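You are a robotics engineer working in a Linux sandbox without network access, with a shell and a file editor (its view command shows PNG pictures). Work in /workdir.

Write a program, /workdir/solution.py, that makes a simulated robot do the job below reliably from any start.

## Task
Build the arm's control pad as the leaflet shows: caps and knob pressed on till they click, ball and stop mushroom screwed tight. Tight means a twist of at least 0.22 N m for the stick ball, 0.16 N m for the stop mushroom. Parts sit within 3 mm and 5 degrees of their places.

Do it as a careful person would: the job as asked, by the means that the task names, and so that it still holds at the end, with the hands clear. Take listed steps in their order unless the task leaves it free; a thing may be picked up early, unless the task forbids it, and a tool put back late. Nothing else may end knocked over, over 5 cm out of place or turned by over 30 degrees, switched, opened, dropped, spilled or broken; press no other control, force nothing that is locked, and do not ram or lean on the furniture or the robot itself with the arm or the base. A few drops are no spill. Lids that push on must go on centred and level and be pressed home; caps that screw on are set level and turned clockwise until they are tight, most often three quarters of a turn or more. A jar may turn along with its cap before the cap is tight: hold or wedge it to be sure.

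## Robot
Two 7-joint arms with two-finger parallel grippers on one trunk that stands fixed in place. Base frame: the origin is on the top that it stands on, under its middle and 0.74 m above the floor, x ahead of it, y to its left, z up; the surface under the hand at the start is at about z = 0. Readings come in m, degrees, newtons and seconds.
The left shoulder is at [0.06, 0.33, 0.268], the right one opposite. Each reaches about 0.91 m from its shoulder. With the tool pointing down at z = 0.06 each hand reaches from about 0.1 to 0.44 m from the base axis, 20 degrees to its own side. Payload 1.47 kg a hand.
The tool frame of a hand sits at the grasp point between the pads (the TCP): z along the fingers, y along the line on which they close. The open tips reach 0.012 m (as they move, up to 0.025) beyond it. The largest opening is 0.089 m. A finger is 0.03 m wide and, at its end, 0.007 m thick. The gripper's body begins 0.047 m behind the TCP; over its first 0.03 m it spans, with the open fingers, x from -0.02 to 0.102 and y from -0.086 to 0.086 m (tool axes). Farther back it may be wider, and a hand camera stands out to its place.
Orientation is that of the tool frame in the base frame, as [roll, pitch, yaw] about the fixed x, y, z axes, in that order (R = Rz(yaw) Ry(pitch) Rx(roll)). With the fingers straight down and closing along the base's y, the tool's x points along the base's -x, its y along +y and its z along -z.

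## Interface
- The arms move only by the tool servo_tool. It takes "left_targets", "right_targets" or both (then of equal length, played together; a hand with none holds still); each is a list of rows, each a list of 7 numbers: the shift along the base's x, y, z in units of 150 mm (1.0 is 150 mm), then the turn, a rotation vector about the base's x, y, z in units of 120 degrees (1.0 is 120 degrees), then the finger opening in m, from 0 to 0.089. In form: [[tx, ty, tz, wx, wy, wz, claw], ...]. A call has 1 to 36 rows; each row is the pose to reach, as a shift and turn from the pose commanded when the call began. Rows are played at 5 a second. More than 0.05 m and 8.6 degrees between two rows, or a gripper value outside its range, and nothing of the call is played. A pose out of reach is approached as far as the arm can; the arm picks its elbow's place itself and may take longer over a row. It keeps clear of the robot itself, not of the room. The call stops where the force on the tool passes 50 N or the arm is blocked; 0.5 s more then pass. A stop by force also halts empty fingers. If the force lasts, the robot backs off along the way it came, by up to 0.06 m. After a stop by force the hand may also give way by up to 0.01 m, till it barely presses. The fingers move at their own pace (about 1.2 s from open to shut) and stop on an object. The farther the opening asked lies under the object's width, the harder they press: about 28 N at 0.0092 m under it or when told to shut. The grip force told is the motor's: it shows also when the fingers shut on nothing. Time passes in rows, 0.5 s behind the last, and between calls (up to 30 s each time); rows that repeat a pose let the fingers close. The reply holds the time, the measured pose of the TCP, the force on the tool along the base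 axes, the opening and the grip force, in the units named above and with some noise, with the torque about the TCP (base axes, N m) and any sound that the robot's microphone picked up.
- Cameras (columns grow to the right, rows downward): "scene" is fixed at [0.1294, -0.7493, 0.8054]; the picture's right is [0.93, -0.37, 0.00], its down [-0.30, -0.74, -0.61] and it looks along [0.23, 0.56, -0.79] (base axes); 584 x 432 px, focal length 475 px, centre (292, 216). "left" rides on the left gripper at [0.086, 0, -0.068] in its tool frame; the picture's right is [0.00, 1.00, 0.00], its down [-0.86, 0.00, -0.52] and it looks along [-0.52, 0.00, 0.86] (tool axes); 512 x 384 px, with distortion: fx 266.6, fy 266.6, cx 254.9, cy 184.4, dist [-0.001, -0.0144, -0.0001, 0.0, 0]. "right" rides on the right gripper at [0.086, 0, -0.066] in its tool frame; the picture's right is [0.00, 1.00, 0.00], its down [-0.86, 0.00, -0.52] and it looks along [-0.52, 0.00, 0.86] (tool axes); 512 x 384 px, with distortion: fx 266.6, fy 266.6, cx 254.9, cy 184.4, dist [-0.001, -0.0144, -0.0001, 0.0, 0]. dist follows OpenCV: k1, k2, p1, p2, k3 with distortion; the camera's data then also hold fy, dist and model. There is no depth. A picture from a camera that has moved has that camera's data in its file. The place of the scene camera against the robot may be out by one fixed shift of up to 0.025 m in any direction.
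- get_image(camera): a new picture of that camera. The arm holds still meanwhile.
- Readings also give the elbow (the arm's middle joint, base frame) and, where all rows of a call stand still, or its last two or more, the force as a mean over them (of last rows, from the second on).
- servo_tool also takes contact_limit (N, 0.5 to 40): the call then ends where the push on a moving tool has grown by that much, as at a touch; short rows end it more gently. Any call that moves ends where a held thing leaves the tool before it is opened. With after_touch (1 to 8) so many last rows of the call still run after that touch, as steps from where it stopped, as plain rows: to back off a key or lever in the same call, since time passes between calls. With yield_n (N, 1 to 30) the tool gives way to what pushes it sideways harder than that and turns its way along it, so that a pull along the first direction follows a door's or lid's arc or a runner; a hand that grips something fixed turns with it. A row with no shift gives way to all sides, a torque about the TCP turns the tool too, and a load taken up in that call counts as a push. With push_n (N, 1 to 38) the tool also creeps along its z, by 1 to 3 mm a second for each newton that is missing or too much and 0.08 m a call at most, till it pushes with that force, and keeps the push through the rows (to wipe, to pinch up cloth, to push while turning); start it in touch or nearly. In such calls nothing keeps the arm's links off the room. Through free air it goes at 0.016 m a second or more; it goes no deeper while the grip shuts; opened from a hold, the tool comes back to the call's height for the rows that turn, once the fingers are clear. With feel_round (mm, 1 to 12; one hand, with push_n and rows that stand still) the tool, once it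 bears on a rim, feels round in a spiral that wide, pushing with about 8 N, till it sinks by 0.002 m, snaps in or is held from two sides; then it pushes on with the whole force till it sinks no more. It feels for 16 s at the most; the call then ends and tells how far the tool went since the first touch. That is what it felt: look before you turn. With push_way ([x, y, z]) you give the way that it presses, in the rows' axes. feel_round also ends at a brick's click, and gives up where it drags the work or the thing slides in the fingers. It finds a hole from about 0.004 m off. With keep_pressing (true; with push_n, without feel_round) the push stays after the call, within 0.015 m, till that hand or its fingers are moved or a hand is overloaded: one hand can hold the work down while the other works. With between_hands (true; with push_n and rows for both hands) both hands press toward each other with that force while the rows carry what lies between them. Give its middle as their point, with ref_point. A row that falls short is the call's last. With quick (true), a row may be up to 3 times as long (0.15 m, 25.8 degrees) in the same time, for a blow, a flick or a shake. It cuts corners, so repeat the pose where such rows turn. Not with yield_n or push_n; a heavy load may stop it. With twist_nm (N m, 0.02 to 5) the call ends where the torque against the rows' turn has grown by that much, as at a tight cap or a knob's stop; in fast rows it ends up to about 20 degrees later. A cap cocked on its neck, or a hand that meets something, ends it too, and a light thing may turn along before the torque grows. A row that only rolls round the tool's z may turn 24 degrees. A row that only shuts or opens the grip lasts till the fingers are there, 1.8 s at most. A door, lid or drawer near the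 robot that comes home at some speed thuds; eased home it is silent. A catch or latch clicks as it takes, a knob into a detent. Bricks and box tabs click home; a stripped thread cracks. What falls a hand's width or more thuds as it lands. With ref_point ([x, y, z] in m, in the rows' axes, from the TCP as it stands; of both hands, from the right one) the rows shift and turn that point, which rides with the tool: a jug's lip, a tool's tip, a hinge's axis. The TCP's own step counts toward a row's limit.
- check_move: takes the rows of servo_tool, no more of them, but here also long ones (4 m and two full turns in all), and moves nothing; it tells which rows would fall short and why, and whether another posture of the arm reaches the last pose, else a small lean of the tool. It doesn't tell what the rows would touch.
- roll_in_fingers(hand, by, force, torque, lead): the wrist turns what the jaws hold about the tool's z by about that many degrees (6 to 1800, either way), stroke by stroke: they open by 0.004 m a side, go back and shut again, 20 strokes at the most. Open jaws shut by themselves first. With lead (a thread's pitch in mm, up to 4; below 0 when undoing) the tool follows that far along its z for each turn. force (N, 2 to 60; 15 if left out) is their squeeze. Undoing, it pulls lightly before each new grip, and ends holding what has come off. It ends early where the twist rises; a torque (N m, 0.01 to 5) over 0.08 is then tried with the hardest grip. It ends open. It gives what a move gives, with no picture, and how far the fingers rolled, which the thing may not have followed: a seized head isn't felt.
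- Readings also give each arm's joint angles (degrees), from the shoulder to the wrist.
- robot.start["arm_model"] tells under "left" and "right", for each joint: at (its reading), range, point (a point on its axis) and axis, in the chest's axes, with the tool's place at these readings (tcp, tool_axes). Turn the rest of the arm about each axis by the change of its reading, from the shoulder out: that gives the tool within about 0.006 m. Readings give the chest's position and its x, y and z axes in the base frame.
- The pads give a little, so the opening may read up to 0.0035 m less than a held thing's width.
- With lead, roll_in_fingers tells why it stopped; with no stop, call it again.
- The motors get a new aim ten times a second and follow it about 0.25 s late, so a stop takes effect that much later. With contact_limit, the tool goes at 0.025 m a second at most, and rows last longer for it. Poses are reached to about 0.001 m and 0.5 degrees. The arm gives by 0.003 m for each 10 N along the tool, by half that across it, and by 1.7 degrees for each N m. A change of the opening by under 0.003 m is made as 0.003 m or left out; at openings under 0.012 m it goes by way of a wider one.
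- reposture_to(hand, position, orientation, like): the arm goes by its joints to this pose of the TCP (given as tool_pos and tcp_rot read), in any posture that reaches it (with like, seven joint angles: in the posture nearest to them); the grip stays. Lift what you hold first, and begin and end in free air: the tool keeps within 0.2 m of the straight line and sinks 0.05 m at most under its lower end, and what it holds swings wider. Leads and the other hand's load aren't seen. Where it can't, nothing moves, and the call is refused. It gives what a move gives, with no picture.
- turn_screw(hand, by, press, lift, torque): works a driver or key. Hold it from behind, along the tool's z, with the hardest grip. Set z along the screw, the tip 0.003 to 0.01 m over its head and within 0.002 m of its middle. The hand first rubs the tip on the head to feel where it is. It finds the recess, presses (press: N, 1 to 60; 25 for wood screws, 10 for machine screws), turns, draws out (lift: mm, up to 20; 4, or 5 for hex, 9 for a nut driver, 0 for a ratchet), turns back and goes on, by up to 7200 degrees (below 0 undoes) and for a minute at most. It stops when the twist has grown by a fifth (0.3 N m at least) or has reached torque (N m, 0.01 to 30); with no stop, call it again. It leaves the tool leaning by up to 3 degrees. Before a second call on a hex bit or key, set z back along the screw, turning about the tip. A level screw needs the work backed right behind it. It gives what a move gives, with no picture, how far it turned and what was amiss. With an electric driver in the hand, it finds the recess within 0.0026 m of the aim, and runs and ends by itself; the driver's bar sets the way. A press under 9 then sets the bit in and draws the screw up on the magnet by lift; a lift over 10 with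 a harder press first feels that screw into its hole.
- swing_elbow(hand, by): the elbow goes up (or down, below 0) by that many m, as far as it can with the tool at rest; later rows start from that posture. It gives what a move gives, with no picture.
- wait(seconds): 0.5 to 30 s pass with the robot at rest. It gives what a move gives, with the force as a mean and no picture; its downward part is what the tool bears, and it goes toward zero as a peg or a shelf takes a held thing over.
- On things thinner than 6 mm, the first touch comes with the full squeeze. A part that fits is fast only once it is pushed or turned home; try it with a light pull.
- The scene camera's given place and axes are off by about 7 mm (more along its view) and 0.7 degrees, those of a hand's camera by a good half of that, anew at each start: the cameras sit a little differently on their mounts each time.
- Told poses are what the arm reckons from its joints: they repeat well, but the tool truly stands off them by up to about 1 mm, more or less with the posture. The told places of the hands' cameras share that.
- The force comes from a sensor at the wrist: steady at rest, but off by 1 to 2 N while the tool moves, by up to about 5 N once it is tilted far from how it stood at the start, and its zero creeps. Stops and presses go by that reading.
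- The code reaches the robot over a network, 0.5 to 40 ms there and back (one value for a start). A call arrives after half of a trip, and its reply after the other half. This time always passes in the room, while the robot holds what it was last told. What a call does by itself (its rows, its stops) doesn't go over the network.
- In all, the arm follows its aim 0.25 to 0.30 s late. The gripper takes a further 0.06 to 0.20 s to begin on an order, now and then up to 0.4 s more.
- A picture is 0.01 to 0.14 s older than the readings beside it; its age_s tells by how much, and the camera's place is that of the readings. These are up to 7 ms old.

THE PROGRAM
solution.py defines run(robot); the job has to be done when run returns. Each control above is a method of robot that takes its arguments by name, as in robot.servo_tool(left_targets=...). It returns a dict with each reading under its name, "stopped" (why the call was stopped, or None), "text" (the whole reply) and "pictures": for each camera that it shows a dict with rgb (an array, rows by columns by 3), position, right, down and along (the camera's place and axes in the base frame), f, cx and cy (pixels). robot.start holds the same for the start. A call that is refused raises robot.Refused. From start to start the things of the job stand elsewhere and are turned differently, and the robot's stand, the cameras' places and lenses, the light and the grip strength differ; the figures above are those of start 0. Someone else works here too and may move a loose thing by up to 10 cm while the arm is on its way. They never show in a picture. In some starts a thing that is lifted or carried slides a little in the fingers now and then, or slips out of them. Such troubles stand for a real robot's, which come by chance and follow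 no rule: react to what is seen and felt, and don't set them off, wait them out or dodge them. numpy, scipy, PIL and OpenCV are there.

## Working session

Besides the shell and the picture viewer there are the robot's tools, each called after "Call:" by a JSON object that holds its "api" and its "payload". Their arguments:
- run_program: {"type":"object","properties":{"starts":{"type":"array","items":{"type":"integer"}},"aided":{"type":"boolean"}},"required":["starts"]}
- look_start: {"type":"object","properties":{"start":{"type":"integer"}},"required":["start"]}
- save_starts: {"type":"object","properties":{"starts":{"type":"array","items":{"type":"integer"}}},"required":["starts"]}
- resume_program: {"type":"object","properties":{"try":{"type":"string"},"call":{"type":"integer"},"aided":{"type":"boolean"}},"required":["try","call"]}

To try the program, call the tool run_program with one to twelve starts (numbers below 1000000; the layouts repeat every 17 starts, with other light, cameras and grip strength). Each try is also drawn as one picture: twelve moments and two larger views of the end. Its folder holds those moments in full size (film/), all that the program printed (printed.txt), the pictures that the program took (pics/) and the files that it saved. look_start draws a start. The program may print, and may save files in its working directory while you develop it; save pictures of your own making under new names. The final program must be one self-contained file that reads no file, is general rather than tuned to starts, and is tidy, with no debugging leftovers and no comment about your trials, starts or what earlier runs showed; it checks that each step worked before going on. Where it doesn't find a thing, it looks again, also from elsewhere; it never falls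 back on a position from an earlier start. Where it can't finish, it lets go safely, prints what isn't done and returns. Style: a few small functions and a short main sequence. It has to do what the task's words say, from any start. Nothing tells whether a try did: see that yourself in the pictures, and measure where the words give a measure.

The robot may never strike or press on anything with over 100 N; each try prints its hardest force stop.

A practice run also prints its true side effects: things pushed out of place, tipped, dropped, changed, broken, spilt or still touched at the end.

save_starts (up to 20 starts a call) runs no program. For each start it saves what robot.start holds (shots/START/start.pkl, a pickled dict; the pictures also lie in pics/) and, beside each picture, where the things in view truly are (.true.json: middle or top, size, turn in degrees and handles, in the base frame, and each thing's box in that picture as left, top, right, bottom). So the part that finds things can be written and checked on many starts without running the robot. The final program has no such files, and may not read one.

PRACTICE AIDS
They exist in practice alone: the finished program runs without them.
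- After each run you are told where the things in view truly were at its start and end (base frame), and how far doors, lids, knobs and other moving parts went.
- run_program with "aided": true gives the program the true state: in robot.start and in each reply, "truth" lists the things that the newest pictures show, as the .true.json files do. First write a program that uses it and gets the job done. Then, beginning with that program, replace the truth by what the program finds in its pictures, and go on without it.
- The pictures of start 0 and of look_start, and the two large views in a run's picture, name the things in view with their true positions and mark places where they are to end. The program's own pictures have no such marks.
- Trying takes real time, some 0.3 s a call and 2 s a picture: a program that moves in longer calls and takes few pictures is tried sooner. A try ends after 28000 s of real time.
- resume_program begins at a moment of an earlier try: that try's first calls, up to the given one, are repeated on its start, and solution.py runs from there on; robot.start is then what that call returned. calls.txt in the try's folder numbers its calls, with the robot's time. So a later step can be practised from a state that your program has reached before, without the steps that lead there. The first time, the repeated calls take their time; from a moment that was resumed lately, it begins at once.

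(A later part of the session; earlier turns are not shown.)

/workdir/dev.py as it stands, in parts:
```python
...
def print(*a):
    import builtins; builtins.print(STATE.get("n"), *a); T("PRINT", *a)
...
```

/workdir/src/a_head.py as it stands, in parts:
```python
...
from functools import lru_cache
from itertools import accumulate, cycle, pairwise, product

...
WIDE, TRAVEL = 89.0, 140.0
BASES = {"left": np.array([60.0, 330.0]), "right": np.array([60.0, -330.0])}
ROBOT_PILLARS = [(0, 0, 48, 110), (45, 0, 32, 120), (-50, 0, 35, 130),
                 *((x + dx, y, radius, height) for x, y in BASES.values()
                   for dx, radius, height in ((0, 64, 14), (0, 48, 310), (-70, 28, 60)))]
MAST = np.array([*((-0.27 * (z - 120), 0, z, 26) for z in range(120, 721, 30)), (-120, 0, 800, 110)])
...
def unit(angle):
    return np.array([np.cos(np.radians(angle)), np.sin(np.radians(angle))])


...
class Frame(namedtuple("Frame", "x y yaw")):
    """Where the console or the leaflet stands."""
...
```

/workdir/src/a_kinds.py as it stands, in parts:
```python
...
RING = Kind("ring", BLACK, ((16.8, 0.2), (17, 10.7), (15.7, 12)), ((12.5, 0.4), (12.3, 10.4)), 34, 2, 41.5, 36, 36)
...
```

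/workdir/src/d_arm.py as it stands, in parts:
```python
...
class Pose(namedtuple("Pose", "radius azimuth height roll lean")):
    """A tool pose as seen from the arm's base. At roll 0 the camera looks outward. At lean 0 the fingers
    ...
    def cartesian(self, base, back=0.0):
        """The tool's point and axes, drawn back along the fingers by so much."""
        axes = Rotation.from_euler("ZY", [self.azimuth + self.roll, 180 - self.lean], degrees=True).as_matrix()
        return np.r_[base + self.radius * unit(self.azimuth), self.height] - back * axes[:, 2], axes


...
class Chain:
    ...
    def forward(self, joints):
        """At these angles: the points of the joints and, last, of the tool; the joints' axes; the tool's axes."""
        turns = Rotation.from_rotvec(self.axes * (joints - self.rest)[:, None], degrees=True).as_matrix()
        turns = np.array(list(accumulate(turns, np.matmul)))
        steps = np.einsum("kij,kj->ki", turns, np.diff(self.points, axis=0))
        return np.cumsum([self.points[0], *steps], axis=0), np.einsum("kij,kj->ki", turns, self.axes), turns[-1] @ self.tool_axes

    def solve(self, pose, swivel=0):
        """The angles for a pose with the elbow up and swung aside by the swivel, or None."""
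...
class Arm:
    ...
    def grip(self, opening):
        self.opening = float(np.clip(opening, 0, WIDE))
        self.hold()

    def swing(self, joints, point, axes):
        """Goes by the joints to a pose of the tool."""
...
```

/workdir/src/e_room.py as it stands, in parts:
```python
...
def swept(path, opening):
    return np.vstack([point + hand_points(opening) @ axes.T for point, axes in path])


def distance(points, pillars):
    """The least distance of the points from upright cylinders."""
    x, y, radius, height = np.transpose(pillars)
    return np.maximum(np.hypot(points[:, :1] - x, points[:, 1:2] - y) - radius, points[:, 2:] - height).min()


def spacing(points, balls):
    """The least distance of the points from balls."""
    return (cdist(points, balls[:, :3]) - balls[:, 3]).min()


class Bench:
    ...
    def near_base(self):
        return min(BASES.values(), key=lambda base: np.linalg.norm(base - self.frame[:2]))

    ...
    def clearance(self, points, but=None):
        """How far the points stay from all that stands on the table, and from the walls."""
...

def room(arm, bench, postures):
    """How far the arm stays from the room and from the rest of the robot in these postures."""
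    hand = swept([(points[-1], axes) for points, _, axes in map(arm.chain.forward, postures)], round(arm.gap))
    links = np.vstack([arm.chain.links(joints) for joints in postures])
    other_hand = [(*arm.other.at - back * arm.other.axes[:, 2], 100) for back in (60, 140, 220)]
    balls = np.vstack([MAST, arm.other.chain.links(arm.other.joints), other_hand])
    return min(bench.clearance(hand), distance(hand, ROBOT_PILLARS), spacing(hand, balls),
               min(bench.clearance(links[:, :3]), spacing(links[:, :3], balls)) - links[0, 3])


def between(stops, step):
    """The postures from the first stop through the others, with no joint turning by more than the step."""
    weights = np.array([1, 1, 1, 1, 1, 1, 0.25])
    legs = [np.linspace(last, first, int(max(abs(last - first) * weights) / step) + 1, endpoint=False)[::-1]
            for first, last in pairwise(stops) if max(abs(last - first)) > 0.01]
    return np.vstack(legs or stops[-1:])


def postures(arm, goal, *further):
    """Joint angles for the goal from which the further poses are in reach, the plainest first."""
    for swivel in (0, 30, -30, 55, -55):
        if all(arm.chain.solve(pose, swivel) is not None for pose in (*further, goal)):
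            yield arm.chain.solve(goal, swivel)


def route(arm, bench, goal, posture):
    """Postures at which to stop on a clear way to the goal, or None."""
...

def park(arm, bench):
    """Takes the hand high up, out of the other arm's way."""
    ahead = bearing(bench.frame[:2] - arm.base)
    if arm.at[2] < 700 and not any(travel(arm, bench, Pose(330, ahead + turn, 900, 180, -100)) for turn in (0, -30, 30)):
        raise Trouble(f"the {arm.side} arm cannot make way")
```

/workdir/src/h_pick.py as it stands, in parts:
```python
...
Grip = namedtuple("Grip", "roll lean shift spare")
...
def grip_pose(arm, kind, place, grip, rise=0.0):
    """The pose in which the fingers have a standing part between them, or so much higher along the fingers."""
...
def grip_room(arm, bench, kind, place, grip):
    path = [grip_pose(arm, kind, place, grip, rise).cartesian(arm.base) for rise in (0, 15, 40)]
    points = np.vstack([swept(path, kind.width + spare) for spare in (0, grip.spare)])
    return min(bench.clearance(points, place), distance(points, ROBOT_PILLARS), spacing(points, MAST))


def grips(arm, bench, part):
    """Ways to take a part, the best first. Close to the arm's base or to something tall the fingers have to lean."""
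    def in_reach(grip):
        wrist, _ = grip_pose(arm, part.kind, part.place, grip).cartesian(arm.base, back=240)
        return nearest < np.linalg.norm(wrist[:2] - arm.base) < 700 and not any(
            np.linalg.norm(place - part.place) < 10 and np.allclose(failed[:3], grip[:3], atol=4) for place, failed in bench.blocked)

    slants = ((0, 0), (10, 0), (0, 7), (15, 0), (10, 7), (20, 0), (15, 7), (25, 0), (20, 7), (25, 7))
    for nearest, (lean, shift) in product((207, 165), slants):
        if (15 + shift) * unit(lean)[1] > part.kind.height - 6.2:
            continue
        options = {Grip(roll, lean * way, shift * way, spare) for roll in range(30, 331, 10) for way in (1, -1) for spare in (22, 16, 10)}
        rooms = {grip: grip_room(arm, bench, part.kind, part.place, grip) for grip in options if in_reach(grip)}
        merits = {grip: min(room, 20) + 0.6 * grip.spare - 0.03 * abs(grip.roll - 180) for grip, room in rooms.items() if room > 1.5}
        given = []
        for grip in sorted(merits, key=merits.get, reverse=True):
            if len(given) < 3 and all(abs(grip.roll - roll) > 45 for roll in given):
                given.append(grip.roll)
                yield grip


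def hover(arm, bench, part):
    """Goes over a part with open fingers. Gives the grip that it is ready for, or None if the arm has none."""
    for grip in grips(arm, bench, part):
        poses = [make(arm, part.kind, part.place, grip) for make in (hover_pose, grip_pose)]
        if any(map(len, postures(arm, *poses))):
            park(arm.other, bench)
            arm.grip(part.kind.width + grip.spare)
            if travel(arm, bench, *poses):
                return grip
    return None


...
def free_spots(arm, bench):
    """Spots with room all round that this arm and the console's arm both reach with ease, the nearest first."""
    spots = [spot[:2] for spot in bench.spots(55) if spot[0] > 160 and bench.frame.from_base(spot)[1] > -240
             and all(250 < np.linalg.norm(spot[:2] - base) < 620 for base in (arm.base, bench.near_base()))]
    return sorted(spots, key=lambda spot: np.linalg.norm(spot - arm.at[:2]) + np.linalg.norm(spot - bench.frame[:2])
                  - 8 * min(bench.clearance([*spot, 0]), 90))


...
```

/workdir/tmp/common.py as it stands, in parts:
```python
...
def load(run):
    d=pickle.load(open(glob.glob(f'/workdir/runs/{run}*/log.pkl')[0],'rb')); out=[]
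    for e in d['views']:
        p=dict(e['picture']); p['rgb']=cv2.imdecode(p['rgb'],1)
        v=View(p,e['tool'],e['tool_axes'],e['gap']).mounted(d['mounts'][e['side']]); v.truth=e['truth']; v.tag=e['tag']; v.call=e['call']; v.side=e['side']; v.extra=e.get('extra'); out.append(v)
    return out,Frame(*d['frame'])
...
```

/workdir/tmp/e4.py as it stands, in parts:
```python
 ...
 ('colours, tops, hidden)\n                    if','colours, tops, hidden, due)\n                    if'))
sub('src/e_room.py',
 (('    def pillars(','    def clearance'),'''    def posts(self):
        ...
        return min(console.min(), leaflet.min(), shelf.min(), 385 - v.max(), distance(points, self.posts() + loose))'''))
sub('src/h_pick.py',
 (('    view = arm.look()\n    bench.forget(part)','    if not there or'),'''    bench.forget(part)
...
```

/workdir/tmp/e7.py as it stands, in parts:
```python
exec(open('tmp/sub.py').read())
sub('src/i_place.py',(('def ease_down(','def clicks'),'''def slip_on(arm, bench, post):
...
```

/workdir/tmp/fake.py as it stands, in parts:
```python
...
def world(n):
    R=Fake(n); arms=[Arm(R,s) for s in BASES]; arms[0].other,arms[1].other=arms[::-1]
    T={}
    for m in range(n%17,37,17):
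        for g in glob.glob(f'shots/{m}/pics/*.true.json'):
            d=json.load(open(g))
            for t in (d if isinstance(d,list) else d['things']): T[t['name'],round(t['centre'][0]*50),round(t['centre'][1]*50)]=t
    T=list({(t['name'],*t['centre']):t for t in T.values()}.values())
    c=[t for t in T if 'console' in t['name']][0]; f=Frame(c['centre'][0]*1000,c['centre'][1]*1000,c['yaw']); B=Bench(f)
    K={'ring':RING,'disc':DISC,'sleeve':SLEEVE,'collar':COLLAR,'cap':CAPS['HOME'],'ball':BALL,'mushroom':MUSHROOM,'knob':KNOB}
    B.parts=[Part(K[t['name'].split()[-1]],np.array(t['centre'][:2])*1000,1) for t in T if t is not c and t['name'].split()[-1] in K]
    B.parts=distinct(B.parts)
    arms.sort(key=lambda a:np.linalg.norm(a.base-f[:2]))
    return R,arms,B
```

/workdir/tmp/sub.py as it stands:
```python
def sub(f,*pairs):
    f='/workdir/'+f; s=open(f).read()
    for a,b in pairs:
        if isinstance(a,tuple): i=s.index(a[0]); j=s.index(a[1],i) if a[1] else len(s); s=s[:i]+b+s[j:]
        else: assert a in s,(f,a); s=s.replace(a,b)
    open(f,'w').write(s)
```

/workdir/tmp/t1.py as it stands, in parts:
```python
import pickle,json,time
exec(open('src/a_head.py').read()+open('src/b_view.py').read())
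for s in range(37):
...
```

```bash
cd /workdir; export OMP_NUM_THREADS=1; cat > tmp/t31.py <<'E'
exec(open('tmp/fake.py').read())
n=int(sys.argv[1]); xy=np.array(eval(sys.argv[2]))
R,(a,h),B=world(n)
if len(sys.argv)>3: B.leaflet=Frame(*load(sys.argv[3])[0][-1].extra['leaflet'])
print(B.frame,B.leaflet,a.chain.limits.tolist())
p=min(B.parts,key=lambda p:np.linalg.norm(p.place-xy))
for arm in (a,h):
    park(arm.other,B)
    for g in grips(arm,B,p):
        poses=[make(arm,p.kind,p.place,g) for make in (hover_pose,grip_pose)]
        print(arm.side,tuple(g),np.round(poses[1]),round(grip_room(arm,B,p.kind,p.place,g),1))
        arm.gap=p.kind.width+g.spare
        for sw in (0,30,-30,55,-55,80,-80):
            J=[arm.chain.solve(q,sw) for q in poses]
            if any(j is not None for j in J): print('    ',sw,[None if j is None else (j.round().astype(int).tolist(),round(room(arm,B,[j]))) for j in J], J[0] is not None and route(arm,B,poses[0],J[0]) is not None)
E
python3 tmp/t31.py 8 "(83,-246)" 037_start212 | cut -c1-200;  python3 tmp/t31.py 16 "(-92,132)" 037_start220 | cut -c1-200 | head -60
```

```text
Frame(x=354.0, y=-201.0, yaw=-91.0) Frame(x=np.float64(555.9222777005666), y=np.float64(-150.29728358841544), yaw=np.float64(-87.46344459954874)) [[-175.0, 175.0], [-116.0, 118.0], [-175.0, 175.0], [-
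right (180, 20, 0, 22) [ 96.  75.  31. 180.  20.] 10.9
     0 [([75, -49, 0, 169, 0, 80, 0], 63), None] True
     30 [([45, -55, 30, 168, 19, 85, -21], 63), None] True
     -30 [([104, -55, -30, 168, -19, 85, 21], 63), None] True
     55 [([15, -81, 55, 165, 39, 103, -49], 63), None] True
     -55 [([135, -81, -55, 165, -39, 103, 49], 63), None] True
     80 [None, ([29, -79, 80, 180, 66, 93, -44], 11)] False
     -80 [None, ([120, -79, -80, 180, -66, 93, 44], 11)] False
left (330, 15, 0, 22) [571. -87.  30. 330.  15.] 6.6
     0 [([84, 13, 0, 120, 15, 35, 135], -3), ([87, 30, 0, 117, 21, 22, 130], -4)] False
     30 [([55, 15, 30, 121, 2, 34, 144], -3), ([56, 34, 30, 117, -19, 22, 159], -4)] False
     -30 [([113, 15, -30, 120, 26, 38, 127], -3), ([115, 34, -30, 114, 49, 31, 112], -29)] False
     55 [([31, 22, 55, 120, -15, 35, 156], -3), None] False
     -55 [([135, 22, -55, 118, 40, 43, 118], -3), ([135, 47, -55, 111, 70, 46, 102], -68)] False
     -80 [([151, 45, -80, 115, 66, 61, 104], -57), None] False
left (330, 10, 7, 22) [567. -87.  29. 329.  10.] 3.8
     0 [([85, 15, 0, 115, 8, 41, 141], -19), ([86, 30, 0, 114, 11, 28, 139], -13)] False
     30 [([56, 18, 30, 115, -5, 41, 150], -19), ([57, 35, 30, 113, -22, 29, 162], -13)] False
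     -30 [([113, 18, -30, 115, 21, 43, 132], -19), ([115, 35, -30, 112, 40, 34, 120], -27)] False
     55 [([34, 25, 55, 115, -22, 44, 162], -19), None] False
     -55 [([134, 26, -55, 113, 36, 48, 122], -19), ([135, 48, -55, 109, 63, 48, 108], -65)] False
     -80 [([149, 48, -80, 111, 62, 66, 108], -72), ([147, 75, -80, 108, 88, 74, 102], -58)] False
left (330, 20, 0, 22) [569. -87.  31. 330.  20.] 7.0
     0 [([83, 10, 0, 126, 23, 30, 126], 21), ([87, 29, 0, 119, 35, 18, 117], 8)] True
     30 [([53, 11, 30, 127, 13, 28, 133], 21), ([54, 33, 30, 121, -13, 14, 153], 8)] True
     -30 [([112, 11, -30, 125, 33, 32, 120], 21), ([115, 33, -30, 116, 61, 28, 101], -28)] True
     55 [([28, 17, 55, 127, -3, 27, 145], 21), None] True
     -55 [([136, 17, -55, 124, 45, 37, 112], 21), ([135, 46, -55, 115, 79, 44, 94], -71)] True
     -80 [([153, 39, -80, 121, 68, 55, 99], -35), None] False
left (330, 15, 7, 22) [565. -87.  30. 329.  15.] 13.6
     0 [([83, 12, 0, 122, 15, 35, 134], 4), ([86, 29, 0, 118, 21, 22, 129], 2)] True
     30 [([54, 14, 30, 122, 3, 34, 142], 4), ([55, 33, 30, 118, -18, 21, 158], 2)] True
     -30 [([112, 14, -30, 121, 26, 37, 127], 4), ([115, 33, -30, 115, 49, 30, 111], -26)] True
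     55 [([30, 20, 55, 122, -13, 35, 154], 4), None] True
     -55 [([135, 20, -55, 120, 39, 42, 118], 4), ([135, 46, -55, 113, 70, 45, 101], -69)] True
     -80 [([152, 43, -80, 117, 64, 60, 104], -50), None] False
left (330, 15, 0, 22) [571. -87.  30. 330.  15.] 6.6
     0 [([84, 13, 0, 120, 15, 35, 135], -3), ([87, 30, 0, 117, 21, 22, 130], -4)] False
     30 [([55, 15, 30, 121, 2, 34, 144], -3), ([56, 34, 30, 117, -19, 22, 159], -4)] False
     -30 [([113, 15, -30, 120, 26, 38, 127], -3), ([115, 34, -30, 114, 49, 31, 112], -29)] False
     55 [([31, 22, 55, 120, -15, 35, 156], -3), None] False
     -55 [([135, 22, -55, 118, 40, 43, 118], -3), ([135, 47, -55, 111, 70, 46, 102], -68)] False
     -80 [([151, 45, -80, 115, 66, 61, 104], -57), None] False
left (330, 10, 7, 22) [567. -87.  29. 329.  10.] 3.8
     0 [([85, 15, 0, 115, 8, 41, 141], -19), ([86, 30, 0, 114, 11, 28, 139], -13)] False
     30 [([56, 18, 30, 115, -5, 41, 150], -19), ([57, 35, 30, 113, -22, 29, 162], -13)] False
     -30 [([113, 18, -30, 115, 21, 43, 132], -19), ([115, 35, -30, 112, 40, 34, 120], -27)] False
     55 [([34, 25, 55, 115, -22, 44, 162], -19), None] False
     -55 [([134, 26, -55, 113, 36, 48, 122], -19), ([135, 48, -55, 109, 63, 48, 108], -65)] False
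     -80 [([149, 48, -80, 111, 62, 66, 108], -72), ([147, 75, -80, 108, 88, 74, 102], -58)] False
left (330, 20, 0, 22) [569. -87.  31. 330.  20.] 7.0
     0 [([83, 10, 0, 126, 23, 30, 126], 21), ([87, 29, 0, 119, 35, 18, 117], 8)] True
     30 [([53, 11, 30, 127, 13, 28, 133], 21), ([54, 33, 30, 121, -13, 14, 153], 8)] True
     -30 [([112, 11, -30, 125, 33, 32, 120], 21), ([115, 33, -30, 116, 61, 28, 101], -28)] True
     55 [([28, 17, 55, 127, -3, 27, 145], 21), None] True
     -55 [([136, 17, -55, 124, 45, 37, 112], 21), ([135, 46, -55, 115, 79, 44, 94], -71)] True
     -80 [([153, 39, -80, 121, 68, 55, 99], -35), None] False
left (330, 15, 7, 22) [565. -87.  30. 329.  15.] 13.6
     0 [([83, 12, 0, 122, 15, 35, 134], 4), ([86, 29, 0, 118, 21, 22, 129], 2)] True
     30 [([54, 14, 30, 122, 3, 34, 142], 4), ([55, 33, 30, 118, -18, 21, 158], 2)] True
     -30 [([112, 14, -30, 121, 26, 37, 127], 4), ([115, 33, -30, 115, 49, 30, 111], -26)] True
     55 [([30, 20, 55, 122, -13, 35, 154], 4), None] True
     -55 [([135, 20, -55, 120, 39, 42, 118], 4), ([135, 46, -55, 113, 70, 45, 101], -69)] True
     -80 [([152, 43, -80, 117, 64, 60, 104], -50), None] False
Frame(x=292.0, y=-63.0, yaw=-46.0) Frame(x=np.float64(451.6800457506544), y=np.float64(79.50131712434323), yaw=np.float64(-45.92786607026095)) [[-175.0, 175.0], [-116.0, 118.0], [-175.0, 175.0], [-3.0
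right (180, 0, 0, 22) [486. 108.  27. 180.   0.] 33.5
     0 [([108, 9, 0, 121, 0, 50, 0], -74), ([108, 22, 0, 125, 0, 33, 0], -62)] False
     30 [([79, 11, 30, 121, -7, 50, 5], -71), ([78, 26, 30, 124, -22, 35, 16], -58)] False
     -30 [([137, 11, -30, 121, 7, 50, -5], -68), ([138, 26, -30, 124, 22, 35, -16], -62)] False
     55 [([56, 16, 55, 121, -16, 51, 12], -58), ([55, 38, 55, 122, -46, 44, 32], -32)] False
     -55 [([161, 16, -55, 121, 16, 51, -12], -54), ([162, 38, -55, 122, 46, 44, -32], -50)] False
     80 [([37, 37, 80, 118, -42, 62, 30], -14), ([39, 69, 80, 119, -76, 72, 46], 11)] False
right (230, 0, 0, 22) [486. 108.  27. 230.   0.] 41.4
     0 [([108, 9, 0, 121, 0, 50, -50], -74), ([108, 22, 0, 125, 0, 33, -50], -62)] False
     30 [([79, 11, 30, 121, -7, 50, -45], -71), ([78, 26, 30, 124, -22, 35, -34], -58)] False
     -30 [([137, 11, -30, 121, 7, 50, -55], -68), ([138, 26, -30, 124, 22, 35, -66], -62)] False
     55 [([56, 16, 55, 121, -16, 51, -38], -58), ([55, 38, 55, 122, -46, 44, -18], -32)] False
     -55 [([161, 16, -55, 121, 16, 51, -62], -54), ([162, 38, -55, 122, 46, 44, -82], -50)] False
     80 [([37, 37, 80, 118, -42, 62, -20], -14), ([39, 69, 80, 119, -76, 72, -4], 11)] False
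right (130, 0, 0, 22) [486. 108.  27. 130.   0.] 41.0
     0 [([108, 9, 0, 121, 0, 50, 50], -74), ([108, 22, 0, 125, 0, 33, 50], -62)] False
     30 [([79, 11, 30, 121, -7, 50, 55], -71), ([78, 26, 30, 124, -22, 35, 66], -58)] False
     -30 [([137, 11, -30, 121, 7, 50, 45], -68), ([138, 26, -30, 124, 22, 35, 34], -62)] False
     55 [([56, 16, 55, 121, -16, 51, 62], -58), ([55, 38, 55, 122, -46, 44, 82], -32)] False
     -55 [([161, 16, -55, 121, 16, 51, 38], -54), ([162, 38, -55, 122, 46, 44, 18], -50)] False
     80 [([37, 37, 80, 118, -42, 62, 80], -14), ([39, 69, 80, 119, -76, 72, 96], 11)] False
right (180, 10, 0, 22) [491. 108.  29. 180.  10.] 59.8
     0 [([108, 20, 0, 104, 0, 66, 0], -75), ([108, 28, 0, 113, 0, 49, 0], -63)] False
     30 [([82, 23, 30, 104, -12, 67, 8], -47), ([80, 32, 30, 113, -20, 51, 14], -50)] False
     -30 [([134, 23, -30, 104, 12, 67, -8], -59), ([136, 32, -30, 113, 20, 51, -14], -60)] False
     55 [([62, 32, 55, 103, -26, 71, 18], -12), ([59, 44, 55, 111, -41, 60, 28], -2)] False
     -55 [([154, 32, -55, 103, 26, 71, -18], -70), ([157, 44, -55, 111, 41, 60, -28], -43)] False
     80 [([50, 54, 80, 100, -49, 84, 33], 29), ([47, 72, 80, 108, -69, 83, 41], 11)] False
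     -80 [([167, 54, -80, 100, 49, 84, -33], -33), ([170, 72, -80, 108, 69, 83, -41], 11)] False
right (230, 10, 0, 22) [489. 109.  29. 230.  10.] 56.2
     0 [([113, 17, 0, 110, -8, 61, -41], -55), ([111, 26, 0, 117, -10, 44, -39], -53)] False
     30 [([86, 19, 30, 109, -18, 63, -33], -67), ([83, 30, 30, 116, -29, 49, -26], -71)] False
     -30 [([140, 19, -30, 110, 2, 61, -48], -53), ([140, 29, -30, 117, 10, 44, -54], -78)] False
     55 [([65, 27, 55, 108, -31, 67, -25], -46), ([62, 42, 55, 114, -49, 59, -14], -26)] False
     -55 [([162, 27, -55, 109, 16, 62, -58], -65), ([162, 42, -55, 115, 35, 51, -70], -28)] False
     80 [([51, 49, 80, 106, -53, 82, -11], -12), ([48, 70, 80, 111, -75, 84, -3], 8)] False
right (130, 10, 0, 22) [489. 108.  29. 130.  10.] 51.2
     0 [([103, 17, 0, 110, 8, 61, 41], -45), ([105, 26, 0, 117, 10, 44, 39], -78)] False
     30 [([76, 19, 30, 110, -2, 61, 48], -21), ([77, 29, 30, 117, -10, 44, 54], -38)] False
     -30 [([130, 19, -30, 109, 18, 63, 33], -66), ([134, 30, -30, 116, 29, 49, 26], -47)] False
     55 [([55, 27, 55, 109, -16, 62, 58], 0), ([54, 42, 55, 115, -35, 51, 70], 0)] False
     -55 [([151, 27, -55, 108, 31, 67, 25], -63), ([155, 42, -55, 114, 49, 59, 14], -67)] False
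     80 [([40, 50, 80, 107, -42, 74, 76], 26), ([40, 73, 80, 112, -67, 75, 88], 11)] False
     -80 [([165, 49, -80, 106, 53, 82, 11], -70), ([168, 70, -80, 111, 75, 84, 3], -5)] False
right (180, 0, 7, 22) [493. 108.  27. 180.   0.] 40.5
     0 [([108, 10, 0, 119, 0, 50, 0], -72), ([108, 23, 0, 123, 0, 34, 0], -66)] False
     30 [([79, 12, 30, 119, -8, 51, 6], -69), ([78, 27, 30, 122, -23, 36, 16], -55)] False
     -30 [([137, 12, -30, 119, 8, 51, -6], -65), ([138, 27, -30, 122, 23, 36, -16], -66)] False
     55 [([56, 18, 55, 119, -18, 52, 13], -54), ([55, 39, 55, 120, -47, 45, 32], -27)] False
     -55 [([160, 18, -55, 119, 18, 52, -13], -50), ([161, 39, -55, 120, 47, 45, -32], -49)] False
     80 [([39, 39, 80, 116, -44, 64, 31], -9), ([40, 70, 80, 117, -76, 73, 45], 12)] False
right (130, 0, 7, 22) [491. 108.  27. 131.   0.] 44.6
     0 [([108, 10, 0, 120, 0, 50, 49], -74), ([108, 23, 0, 124, 0, 33, 49], -67)] False
     30 [([79, 12, 30, 120, -7, 50, 55], -68), ([78, 26, 30, 123, -22, 36, 65], -53)] False
     -30 [([136, 12, -30, 120, 7, 50, 44], -70), ([138, 26, -30, 123, 22, 36, 33], -62)] False
     55 [([55, 17, 55, 119, -18, 52, 62], -52), ([55, 39, 55, 121, -46, 45, 81], -26)] False
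     -55 [([160, 17, -55, 119, 18, 52, 37], -55), ([161, 39, -55, 121, 46, 45, 18], -53)] False
     80 [([38, 38, 80, 117, -43, 63, 80], -7), ([39, 70, 80, 118, -76, 72, 95], 12)] False
right (230, 0, 7, 22) [491. 109.  27. 229.   0.] 45.0Traceback (most recent call last):
  File "/workdir/tmp/t31.py", line 15, in <module>
    if any(j is not None for j in J): print('    ',sw,[None if j is None else (j.round().astype(int).tolist(),round(room(arm,B,[j]))) for j in J], J[0] is not None and route(arm,B,poses[0],J[0]) is not None)
                                      ~~~~~^^^^^^^^^^^^^^^^^^^^^^^^^^^^^^^^^^^^^^^^^^^^^^^^^^^^^^^^^^^^^^^^^^^^^^^^^^^^^^^^^^^^^^^^^^^^^^^^^^^^^^^^^^^^^^^^^^^^^^^^^^^^^^^^^^^^^^^^^^^^^^^^^^^^^^^^^^^^^^^^^^^^
BrokenPipeError: [Errno 32] Broken pipe
```

```bash
cd /workdir; export OMP_NUM_THREADS=1; cat > tmp/t32.py <<'E'
exec(open('tmp/fake.py').read())
R,(a,h),B=world(8)
print(a.chain.limits.tolist()); print(a.chain.points.round()); print(a.chain.rest)
a.chain.limits=a.chain.limits*2
for lean in (15,20,25,30):
  for r in (81,87,100):
    place=a.base+unit(75)*r
    g=Grip(180,lean,0,22); p=grip_pose(a,RING,place,g)
    print(lean,r,np.round(p),[None if j is None else j.round() for j in [a.chain.solve(p,sw) for sw in (0,30,55)]])
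E
python3 tmp/t32.py; python3 tmp/t31.py 16 "(-92,132)" 037_start220 | cut -c1-200 | grep -A5 "^left" | head -24
```

```text
[[-175.0, 175.0], [-116.0, 118.0], [-175.0, 175.0], [-3.0, 181.0], [-175.0, 175.0], [-95.0, 178.0], [-175.0, 175.0]]
[[  60. -330.  268.]
 [  60. -330.  268.]
 [ -62. -147.  462.]
 [ -30. -165.  499.]
 [ 231. -391.  563.]
 [ 231. -391.  563.]
 [ 286. -444.  466.]
 [ 286. -444.  316.]]
[-56.3  -48.72  18.91 139.    14.02  88.19 135.91]
15 81 [ 87.  75.  30. 180.  15.] [array([ 75., -61.,   0., 192.,  -0.,  63.,  -0.]), array([ 66., -62.,  30., 191.,  29.,  67., -14.]), array([ 55., -68.,  55., 189.,  51.,  77., -26.])]
15 87 [ 93.  75.  30. 180.  15.] [array([ 75., -55.,   0., 191.,  -0.,  60.,  -0.]), array([ 64., -57.,  30., 190.,  29.,  63., -15.]), array([ 52., -64.,  55., 188.,  51.,  73., -27.])]
15 100 [106.  75.  30. 180.  15.] [array([ 75., -47.,  -0., 188.,  -0.,  54.,  -0.]), array([ 61., -49.,  30., 187.,  28.,  57., -15.]), array([ 47., -57.,  55., 185.,  49.,  67., -28.])]
20 81 [ 90.  75.  31. 180.  20.] [array([ 75., -44.,   0., 187.,  -0.,  57.,  -0.]), array([ 60., -46.,  30., 186.,  26.,  60., -15.]), array([ 46., -54.,  55., 184.,  46.,  69., -28.])]
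20 87 [ 96.  75.  31. 180.  20.] [array([ 75., -41.,   0., 186.,  -0.,  55.,  -0.]), array([ 59., -43.,  30., 185.,  25.,  58., -15.]), array([ 44., -52.,  55., 183.,  45.,  67., -28.])]
20 100 [109.  75.  31. 180.  20.] [array([ 75., -35.,   0., 183.,  -0.,  52.,  -0.]), array([ 56., -38.,  30., 182.,  23.,  55., -15.]), array([ 40., -46.,  55., 181.,  43.,  63., -28.])]
25 81 [ 92.  75.  31. 180.  25.] [array([ 75., -32.,  -0., 182.,  -0.,  55.,  -0.]), array([ 55., -35.,  30., 182.,  21.,  57., -14.]), array([ 39., -43.,  55., 180.,  39.,  65., -27.])]
25 87 [ 98.  75.  31. 180.  25.] [array([ 75., -30.,   0., 181.,  -0.,  54.,  -0.]), array([ 54., -33.,  30., 180.,  20.,  56., -13.]), array([ 37., -41.,  55., 179.,  38.,  63., -26.])]
25 100 [111.  75.  31. 180.  25.] [array([ 75., -26.,   0., 178.,  -0.,  53.,  -0.]), array([ 53., -28.,  30., 178.,  18.,  54., -12.]), array([ 35., -37.,  55., 177.,  35.,  60., -25.])]
30 81 [ 93.  75.  31. 180.  30.] [array([ 75., -23.,  -0., 178.,  -0.,  56.,  -0.]), array([ 52., -26.,  30., 177.,  15.,  57., -11.]), array([ 33., -33.,  55., 176.,  31.,  62., -23.])]
30 87 [ 99.  75.  31. 180.  30.] [array([ 75., -21.,  -0., 176.,  -0.,  55.,  -0.]), array([ 51., -24.,  30., 176.,  15.,  56., -11.]), array([ 32., -31.,  55., 175.,  30.,  61., -22.])]
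30 100 [112.  75.  31. 180.  30.] [array([ 75., -18.,   0., 174.,  -0.,  54.,  -0.]), array([ 50., -20.,  30., 174.,  13.,  55.,  -9.]), array([ 30., -27.,  55., 173.,  26.,  59., -20.])]
left (180, 0, 0, 22) [ 250. -128.   27.  180.    0.] 37.6
     0 [([128, -40, 0, 166, 0, 54, 0], -49), ([128, -15, 0, 173, 0, 21, 0], 11)] False
     30 [([99, -45, 30, 165, 25, 58, -20], -32), ([104, -16, 30, 173, 21, 23, -14], 11)] False
     -30 [([156, -45, -30, 165, -25, 58, 20], -52), ([151, -16, -30, 173, -21, 23, 14], 11)] False
     55 [([70, -66, 55, 162, 50, 77, -42], 17), ([84, -21, 55, 171, 40, 27, -27], 11)] False
     -55 [None, ([171, -21, -55, 171, -40, 27, 27], 11)] False
--
left (130, 0, 0, 22) [ 250. -128.   27.  130.    0.] 27.4
     0 [([128, -40, 0, 166, 0, 54, -50], -49), ([128, -15, 0, 173, 0, 21, -50], 11)] False
     30 [([99, -45, 30, 165, 25, 58, -70], -32), ([104, -16, 30, 173, 21, 23, -64], 11)] False
     -30 [([156, -45, -30, 165, -25, 58, -30], -52), ([151, -16, -30, 173, -21, 23, -36], 11)] False
     55 [([70, -66, 55, 162, 50, 77, -92], 17), ([84, -21, 55, 171, 40, 27, -77], 11)] False
     -55 [None, ([171, -21, -55, 171, -40, 27, -23], 11)] False
--
left (80, 0, 0, 22) [ 250. -128.   27.   80.    0.] 35.8
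     0 [([128, -40, 0, 166, 0, 54, -100], -49), ([128, -15, 0, 173, 0, 21, -100], 11)] False
     30 [([99, -45, 30, 165, 25, 58, -120], -32), ([104, -16, 30, 173, 21, 23, -114], 11)] False
     -30 [([156, -45, -30, 165, -25, 58, -80], -52), ([151, -16, -30, 173, -21, 23, -86], 11)] False
     55 [([70, -66, 55, 162, 50, 77, -142], 17), ([84, -21, 55, 171, 40, 27, -127], 11)] False
     -55 [None, ([171, -21, -55, 171, -40, 27, -73], 11)] False
--
left (180, 10, 0, 22) [ 254. -128.   29.  180.   10.] 22.0
     0 [([128, -24, 0, 154, 0, 60, 0], 17), ([128, -8, 0, 164, 0, 34, 0], 11)] False
     30 [([97, -27, 30, 154, 14, 62, -12], 17), ([100, -9, 30, 164, 9, 35, -6], 11)] False
```

```bash
cd /workdir; cp -r src tmp/src_037; export OMP_NUM_THREADS=1; cat > tmp/e1.py <<'E'
exec(open('tmp/sub.py').read())
sub('src/e_room.py',
(('def room(arm','def between'),'''def room(arm, bench, postures, with_hand=True):
    """How far the arm stays from the room and from the rest of the robot in these postures."""
    other_hand = [(*arm.other.at - back * arm.other.axes[:, 2], 100) for back in (60, 140, 220)]
    balls = np.vstack([MAST, arm.other.chain.links(arm.other.joints), other_hand])
    links = np.vstack([arm.chain.links(joints) for joints in postures])
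    least = min(bench.clearance(links[:, :3]), spacing(links[:, :3], balls)) - links[0, 3]
    if not with_hand or least < -10:
        return least
    hand = swept([(points[-1], axes) for points, _, axes in map(arm.chain.forward, postures)], round(arm.gap))
    return min(least, bench.clearance(hand), distance(hand, ROBOT_PILLARS), spacing(hand, balls))


'''),
(('def postures(arm','def park'),'''def postures(arm, bench, goal, *further):
    """Joint angles with room at the goal, from which the further poses are in reach; the plainest first."""
    for swivel in (0, 30, -30, 55, -55):
        ends = [arm.chain.solve(pose, swivel) for pose in (goal, *further)]
        if all(joints is not None for joints in ends) and min(room(arm, bench, ends[:1]), room(arm, bench, ends, False)) > 3:
            yield ends[0]


def waypoints(arm, goal):
    """Postures by which a way may lead: over its ends, drawn in toward the base, and then anywhere between."""
    ends, chance = (arm.pose(), goal), np.random.default_rng(0)
    for height, pose in product((230, 330, 420), ends):
        yield arm.chain.solve(pose._replace(height=height)) if height > pose.height else None
    for radius, height, pose in product((300, 200), (TRAVEL, 230, 330), ends):
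        yield arm.chain.solve(Pose(radius, pose.azimuth, height, 180, 0))
    first, last = sorted(pose.azimuth for pose in ends)
    for _ in range(100):
        pose = Pose(*chance.uniform((130, first - 15, 110, 90, -25), (400, last + 15, 500, 270, 25)))
        yield arm.chain.solve(pose, chance.uniform(-70, 70))


def route(arm, bench, goal, posture):
    """Postures at which to stop on a clear way to the goal, or None. Ways grow from both ends till two meet."""
    def extended(ways, joints):
        ways = sorted((way + [joints] for way in ways), key=lambda way: len(between(way, 3)))
        return next((way for way in ways[:4] if room(arm, bench, between(way[-2:], 3)) >= least), None)

    least = min(14, room(arm, bench, [arm.joints]), room(arm, bench, [posture])) - 2
    outward, inward = [[arm.joints]], [[posture]]
    if way := extended(outward, posture):
        return between(way, 55)
    for joints in waypoints(arm, goal):
        if joints is not None and room(arm, bench, [joints]) >= least:
            there, back = extended(outward, joints), extended(inward, joints)
            if there and back:
                return between(there + back[-2::-1], 55)
            outward += [there] if there else []
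            inward += [back] if back else []
    return None


def travel(arm, bench, goal, *further):
    """Goes to the goal if there is a way, and tells whether there is."""
    for posture in islice(postures(arm, bench, goal, *further), 2):
        if (stops := route(arm, bench, goal, posture)) is not None:
            with suppress(arm.robot.Refused):
                for joints in stops[:-1]:
                    points, _, axes = arm.chain.forward(joints)
                    arm.swing(joints, points[-1], axes)
                arm.swing(posture, *goal.cartesian(arm.base))
                return True
    return False


'''))
sub('src/a_head.py',('accumulate, cycle, pairwise','accumulate, cycle, islice, pairwise'))
sub('src/h_pick.py',
("(15, 7), (25, 0), (20, 7), (25, 7))","(15, 7), (25, 0), (25, -3), (20, 7), (25, 7), (30, 0), (30, -5))"),
("""        poses = [make(arm, part.kind, part.place, grip) for make in (hover_pose, grip_pose)]
        if any(map(len, postures(arm, *poses))):
            park(arm.other, bench)
            arm.grip(part.kind.width + grip.spare)
            if travel(arm, bench, *poses):
                return grip
""","""        park(arm.other, bench)
        if travel(arm, bench, *(make(arm, part.kind, part.place, grip) for make in (hover_pose, grip_pose))):
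            arm.grip(part.kind.width + grip.spare)
            return grip
"""))
E
python3 tmp/e1.py; time python3 tmp/t24.py "range(17)" | cut -c1-330
```

```text
0 right legs 62 cpu 7 cal8 | r:ring[ 171. -308.] r113 (220, 25, -3, 22) sw0 | r:dust disc[507.  49.] r586 (300, 10, 0, 22) sw0 | r:white cap[ 170. -468.] r176 (180, 10, 0, 22) sw0 | r:white cap[ 227. -259.] r181 (330, -10, 0, 22) sw0
1 left legs 60 cpu 7 cal8 | l:ring[227. 271.] r177 (310, -10, 0, 22) sw-30 | l:white cap[ 84. 162.] r170 (190, 10, 0, 22) sw0 | l:white cap[176. 362.] r120 (180, 20, 0, 22) sw0 | l:mushroom[110.  10.] r324 (260, 10, 0, 22) sw-0
2 right legs 61 cpu 8 cal8 | r:white cap[ 89. -49.] r282 (60, 10, 0, 22) sw-0 | r:white cap[ 196. -372.] r142 (180, 15, 0, 22) sw-0 | r:ball[ 217. -315.] r158 (330, -15, 0, 22) sw0 | r:sleeve[ 199. -239.] r166 (200, 10, 0, 22) sw30
3 right legs 61 cpu 6 cal8 | r:white cap[ 162. -194.] r170 (180, 10, 0, 22) sw0 | r:white cap[  93. -253.] r84 (180, 30, 0, 22) sw0 | r:mushroom[ 177. -267.] r133 (220, 20, 0, 22) sw-0
4 right legs 55 cpu 26 cal8 | r:ring[ 187. -252.] r149 (330, -15, 0, 22) sw0 | !!the white cap is out of reach[(array([ 553., -478.]), array([240., 232.]))]
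5 left legs 71 cpu 9 cal8 | l:ring[173. 303.] r116 (200, 25, -3, 22) sw-0 | l:collar[ 97. 166.] r168 (180, 10, 0, 22) sw0 | l:white cap[240. 276.] r188 (320, -10, 0, 22) sw0 | l:white cap[185. 204.] r177 (30, -10, 0, 22) sw-0
6 left legs 50 cpu 5 cal8 | l:white cap[209. 207.] r193 (220, 10, 0, 22) sw-0 | l:mushroom[  39. -146.] r476 (180, 0, 0, 22) sw30
7 right legs 59 cpu 5 cal8 | r:ring[ 173. -216.] r161 (210, 15, 0, 22) sw-0 | r:collar[ 206. -394.] r159 (50, -15, 0, 22) sw0 | r:sleeve[  76. -494.] r165 (180, 10, 0, 22) sw30
8 right legs 65 cpu 8 cal8 | r:white cap[83. 52.] r383 (160, 10, 0, 22) sw-0 | r:white cap[ 198. -380.] r147 (180, 15, 0, 22) sw0 | r:ring[  83. -246.] r87 (180, 30, -5, 22) sw-0 | r:sleeve[ 520. -397.] r465 (190, -15, -7, 22) sw0
9 right legs 52 cpu 5 cal8 | r:ring[ 184. -288.] r131 (40, -20, 0, 22) sw0 | r:ring[ 181. -199.] r178 (180, 10, 0, 22) sw-0 | r:mushroom[ 211. -448.] r192 (180, 10, 0, 22) sw-0
10 right legs 62 cpu 8 cal8 | r:ring[ 583. -489.] r547 (100, 10, 7, 22) sw0 | r:ring[ 503. -325.] r443 (330, 10, 0, 10) sw-0 | r:white cap[ 225. -194.] r214 (310, 0, 0, 22) sw30 | r:white cap[ 145. -283.] r97 (190, 25, 0, 22) sw0 | r:white cap[ 174. -196.] r176 (180, 10, 0, 22) sw0
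11 right legs 57 cpu 16 cal8 | r:ring[ 495. -293.] r437 (170, -10, 0, 22) sw0 | r:collar[ 127. -411.] r105 (190, 25, -3, 22) sw-0 | !!the white cap is out of reach[(array([ 578., -426.]), array([207., 239.]))] | r:white cap[  65. -249.] r81 (180, 30, 0, 22) sw0
12 left legs 55 cpu 5 cal8 | l:white cap[212. 362.] r155 (190, 15, 0, 22) sw-0 | l:mushroom[167. 281.] r118 (180, 20, 0, 22) sw0 | l:knob[257. 409.] r212 (180, 0, 0, 22) sw30
13 left legs 65 cpu 21 cal8 | l:ring[221. 380.] r169 (200, 10, 0, 22) sw0 | l:ring[264. 329.] r204 (260, 10, 0, 22) sw-0 | !!the collar is out of reach[(array([411.,  28.]), array([ 29., 177.]))] | l:white cap[110. -22.] r356 (230, 10, 0, 22) sw0 | l:white cap[513. 126.] r497 (160, -25, -7, 22) sw0 | l:ball[ 77. 170.] r161 (190,
14 left legs 61 cpu 6 cal8 | l:ring[249. 284.] r195 (180, 10, 0, 22) sw0 | l:white cap[190. 179.] r199 (130, 10, 0, 22) sw0 | l:ball[  84. -216.] r547 (310, 10, 0, 22) sw-0 | l:mushroom[ 13. 199.] r139 (180, 15, 0, 22) sw30
15 right legs 59 cpu 6 cal8 | r:collar[ 228. -289.] r173 (330, -10, 0, 22) sw0 | r:white cap[ 100. -136.] r198 (180, 10, 0, 22) sw-0 | r:ball[ 211. -213.] r191 (220, 10, 0, 22) sw0 | r:ring[ 111. -204.] r136 (180, 20, 0, 22) sw0
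16 right legs 82 cpu 15 cal8 | r:ring[ 215. -187.] r211 (320, 0, 0, 22) sw30 | r:ring[ 167. -269.] r123 (180, 20, 0, 22) sw0 | r:ring[-92. 132.] r486 (130, 15, 0, 22) sw55 | r:ring[179. 283.] r625 (60, 10, 0, 22) sw-0 | r:ring[176. 274.] r615 (60, 10, 0, 22) sw-0 | r:ring[176. 274.] r615 (60, 10, 0, 22) sw0 | r:ring[176. 274.] r
real	1m27.172s
user	2m40.388s
sys	0m0.250s
```

```bash
cd /workdir; export OMP_NUM_THREADS=1; cat > tmp/e1.py <<'E'
exec(open('tmp/sub.py').read())
sub('src/h_pick.py',
("""             and all(250 < np.linalg.norm(spot[:2] - base) < 620 for base in (arm.base, bench.near_base()))]""",
"""             and min(np.linalg.norm(spot[:2] - base) for base in BASES.values()) > 240
             and max(np.linalg.norm(spot[:2] - base) for base in (arm.base, bench.near_base())) < 620]"""))
sub('tmp/fake.py',("    K={'ring'","    LF=pickle.load(open('tmp/leaflets.pkl','rb'))\n    if n%17 in LF: B.leaflet=Frame(*LF[n%17])\n    K={'ring'"))
E
python3 tmp/e1.py; cat > tmp/t33.py <<'E'
exec(open('tmp/common.py').read())
LF={}
for g in sorted(glob.glob('runs/03[2-9]*/log.pkl')):
    n=int(g.split('start')[1].split('/')[0])%17; d=pickle.load(open(g,'rb'))
    e=d['views'][-1]['extra']
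    if 'leaflet' in e: LF[n]=e['leaflet']
for n in sorted(LF): print(n,np.round(LF[n]),end='; ')
pickle.dump(LF,open('tmp/leaflets.pkl','wb'))
E
python3 tmp/t33.py;  time python3 tmp/t24.py "[4,11,13,16]" | cut -c1-530; time python3 tmp/t24.py "range(17,68)" > tmp/t24.txt; grep -c . tmp/t24.txt; grep -o '^[0-9]* [a-z]* legs [0-9]* cpu [0-9]*\|!![^|]*' tmp/t24.txt | grep -B1 '!!' | grep -v '^--'
```

```text
0 [ 557. -183.  -92.]; 1 [ 497.   46. -137.]; 2 [ 579. -285.  -89.]; 3 [ 545. -290.  -89.]; 4 [ 580. -201.  -93.]; 5 [ 492.   50. -140.]; 6 [ 532.   21. -136.]; 7 [ 554. -199.  -91.]; 8 [ 556. -150.  -87.]; 9 [ 556. -253.  -89.]; 10 [ 571. -215.  -94.]; 11 [ 559. -170.  -84.]; 12 [ 477.   49. -133.]; 13 [ 507.   49. -137.]; 14 [ 505.   -6. -132.]; 15 [ 555. -106.  -88.]; 16 [452.  80. -46.]; 4 right legs 55 cpu 4 cal8 | r:ring[ 187. -252.] r149 (330, -15, 0, 22) sw0
11 right legs 57 cpu 5 cal8 | r:collar[ 127. -411.] r105 (190, 25, -3, 22) sw-0 | r:white cap[  65. -249.] r81 (180, 30, 0, 22) sw0
13 left legs 64 cpu 6 cal8 | l:ring[221. 380.] r169 (200, 10, 0, 22) sw0 | l:ring[264. 329.] r204 (260, 10, 0, 22) sw-0 | l:white cap[110. -22.] r356 (230, 10, 0, 22) sw0 | l:ball[ 77. 170.] r161 (190, 15, 0, 22) sw0
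16 right legs 65 cpu 10 cal8 | r:ring[ 215. -187.] r211 (320, 0, 0, 22) sw30 | r:ring[ 167. -269.] r123 (180, 20, 0, 22) sw0 | r:ring[-92. 132.] r486 (130, 15, 0, 22) sw55 | r:white cap[58. 77.] r407 (170, 10, 0, 22) sw30 | r:white cap[ 161. -146.] r210 (210, 0, 0, 22) sw30 | r:mushroom[  46. -173.] r158 (150, 15, 0, 22) sw-0 | r:sleeve[112.  13.] r347 (150, 10, 0, 22) sw0
51
real	0m15.626s
user	0m25.852s
sys	0m0.120s

real	2m36.913s
user	5m5.502s
sys	0m0.271s
```

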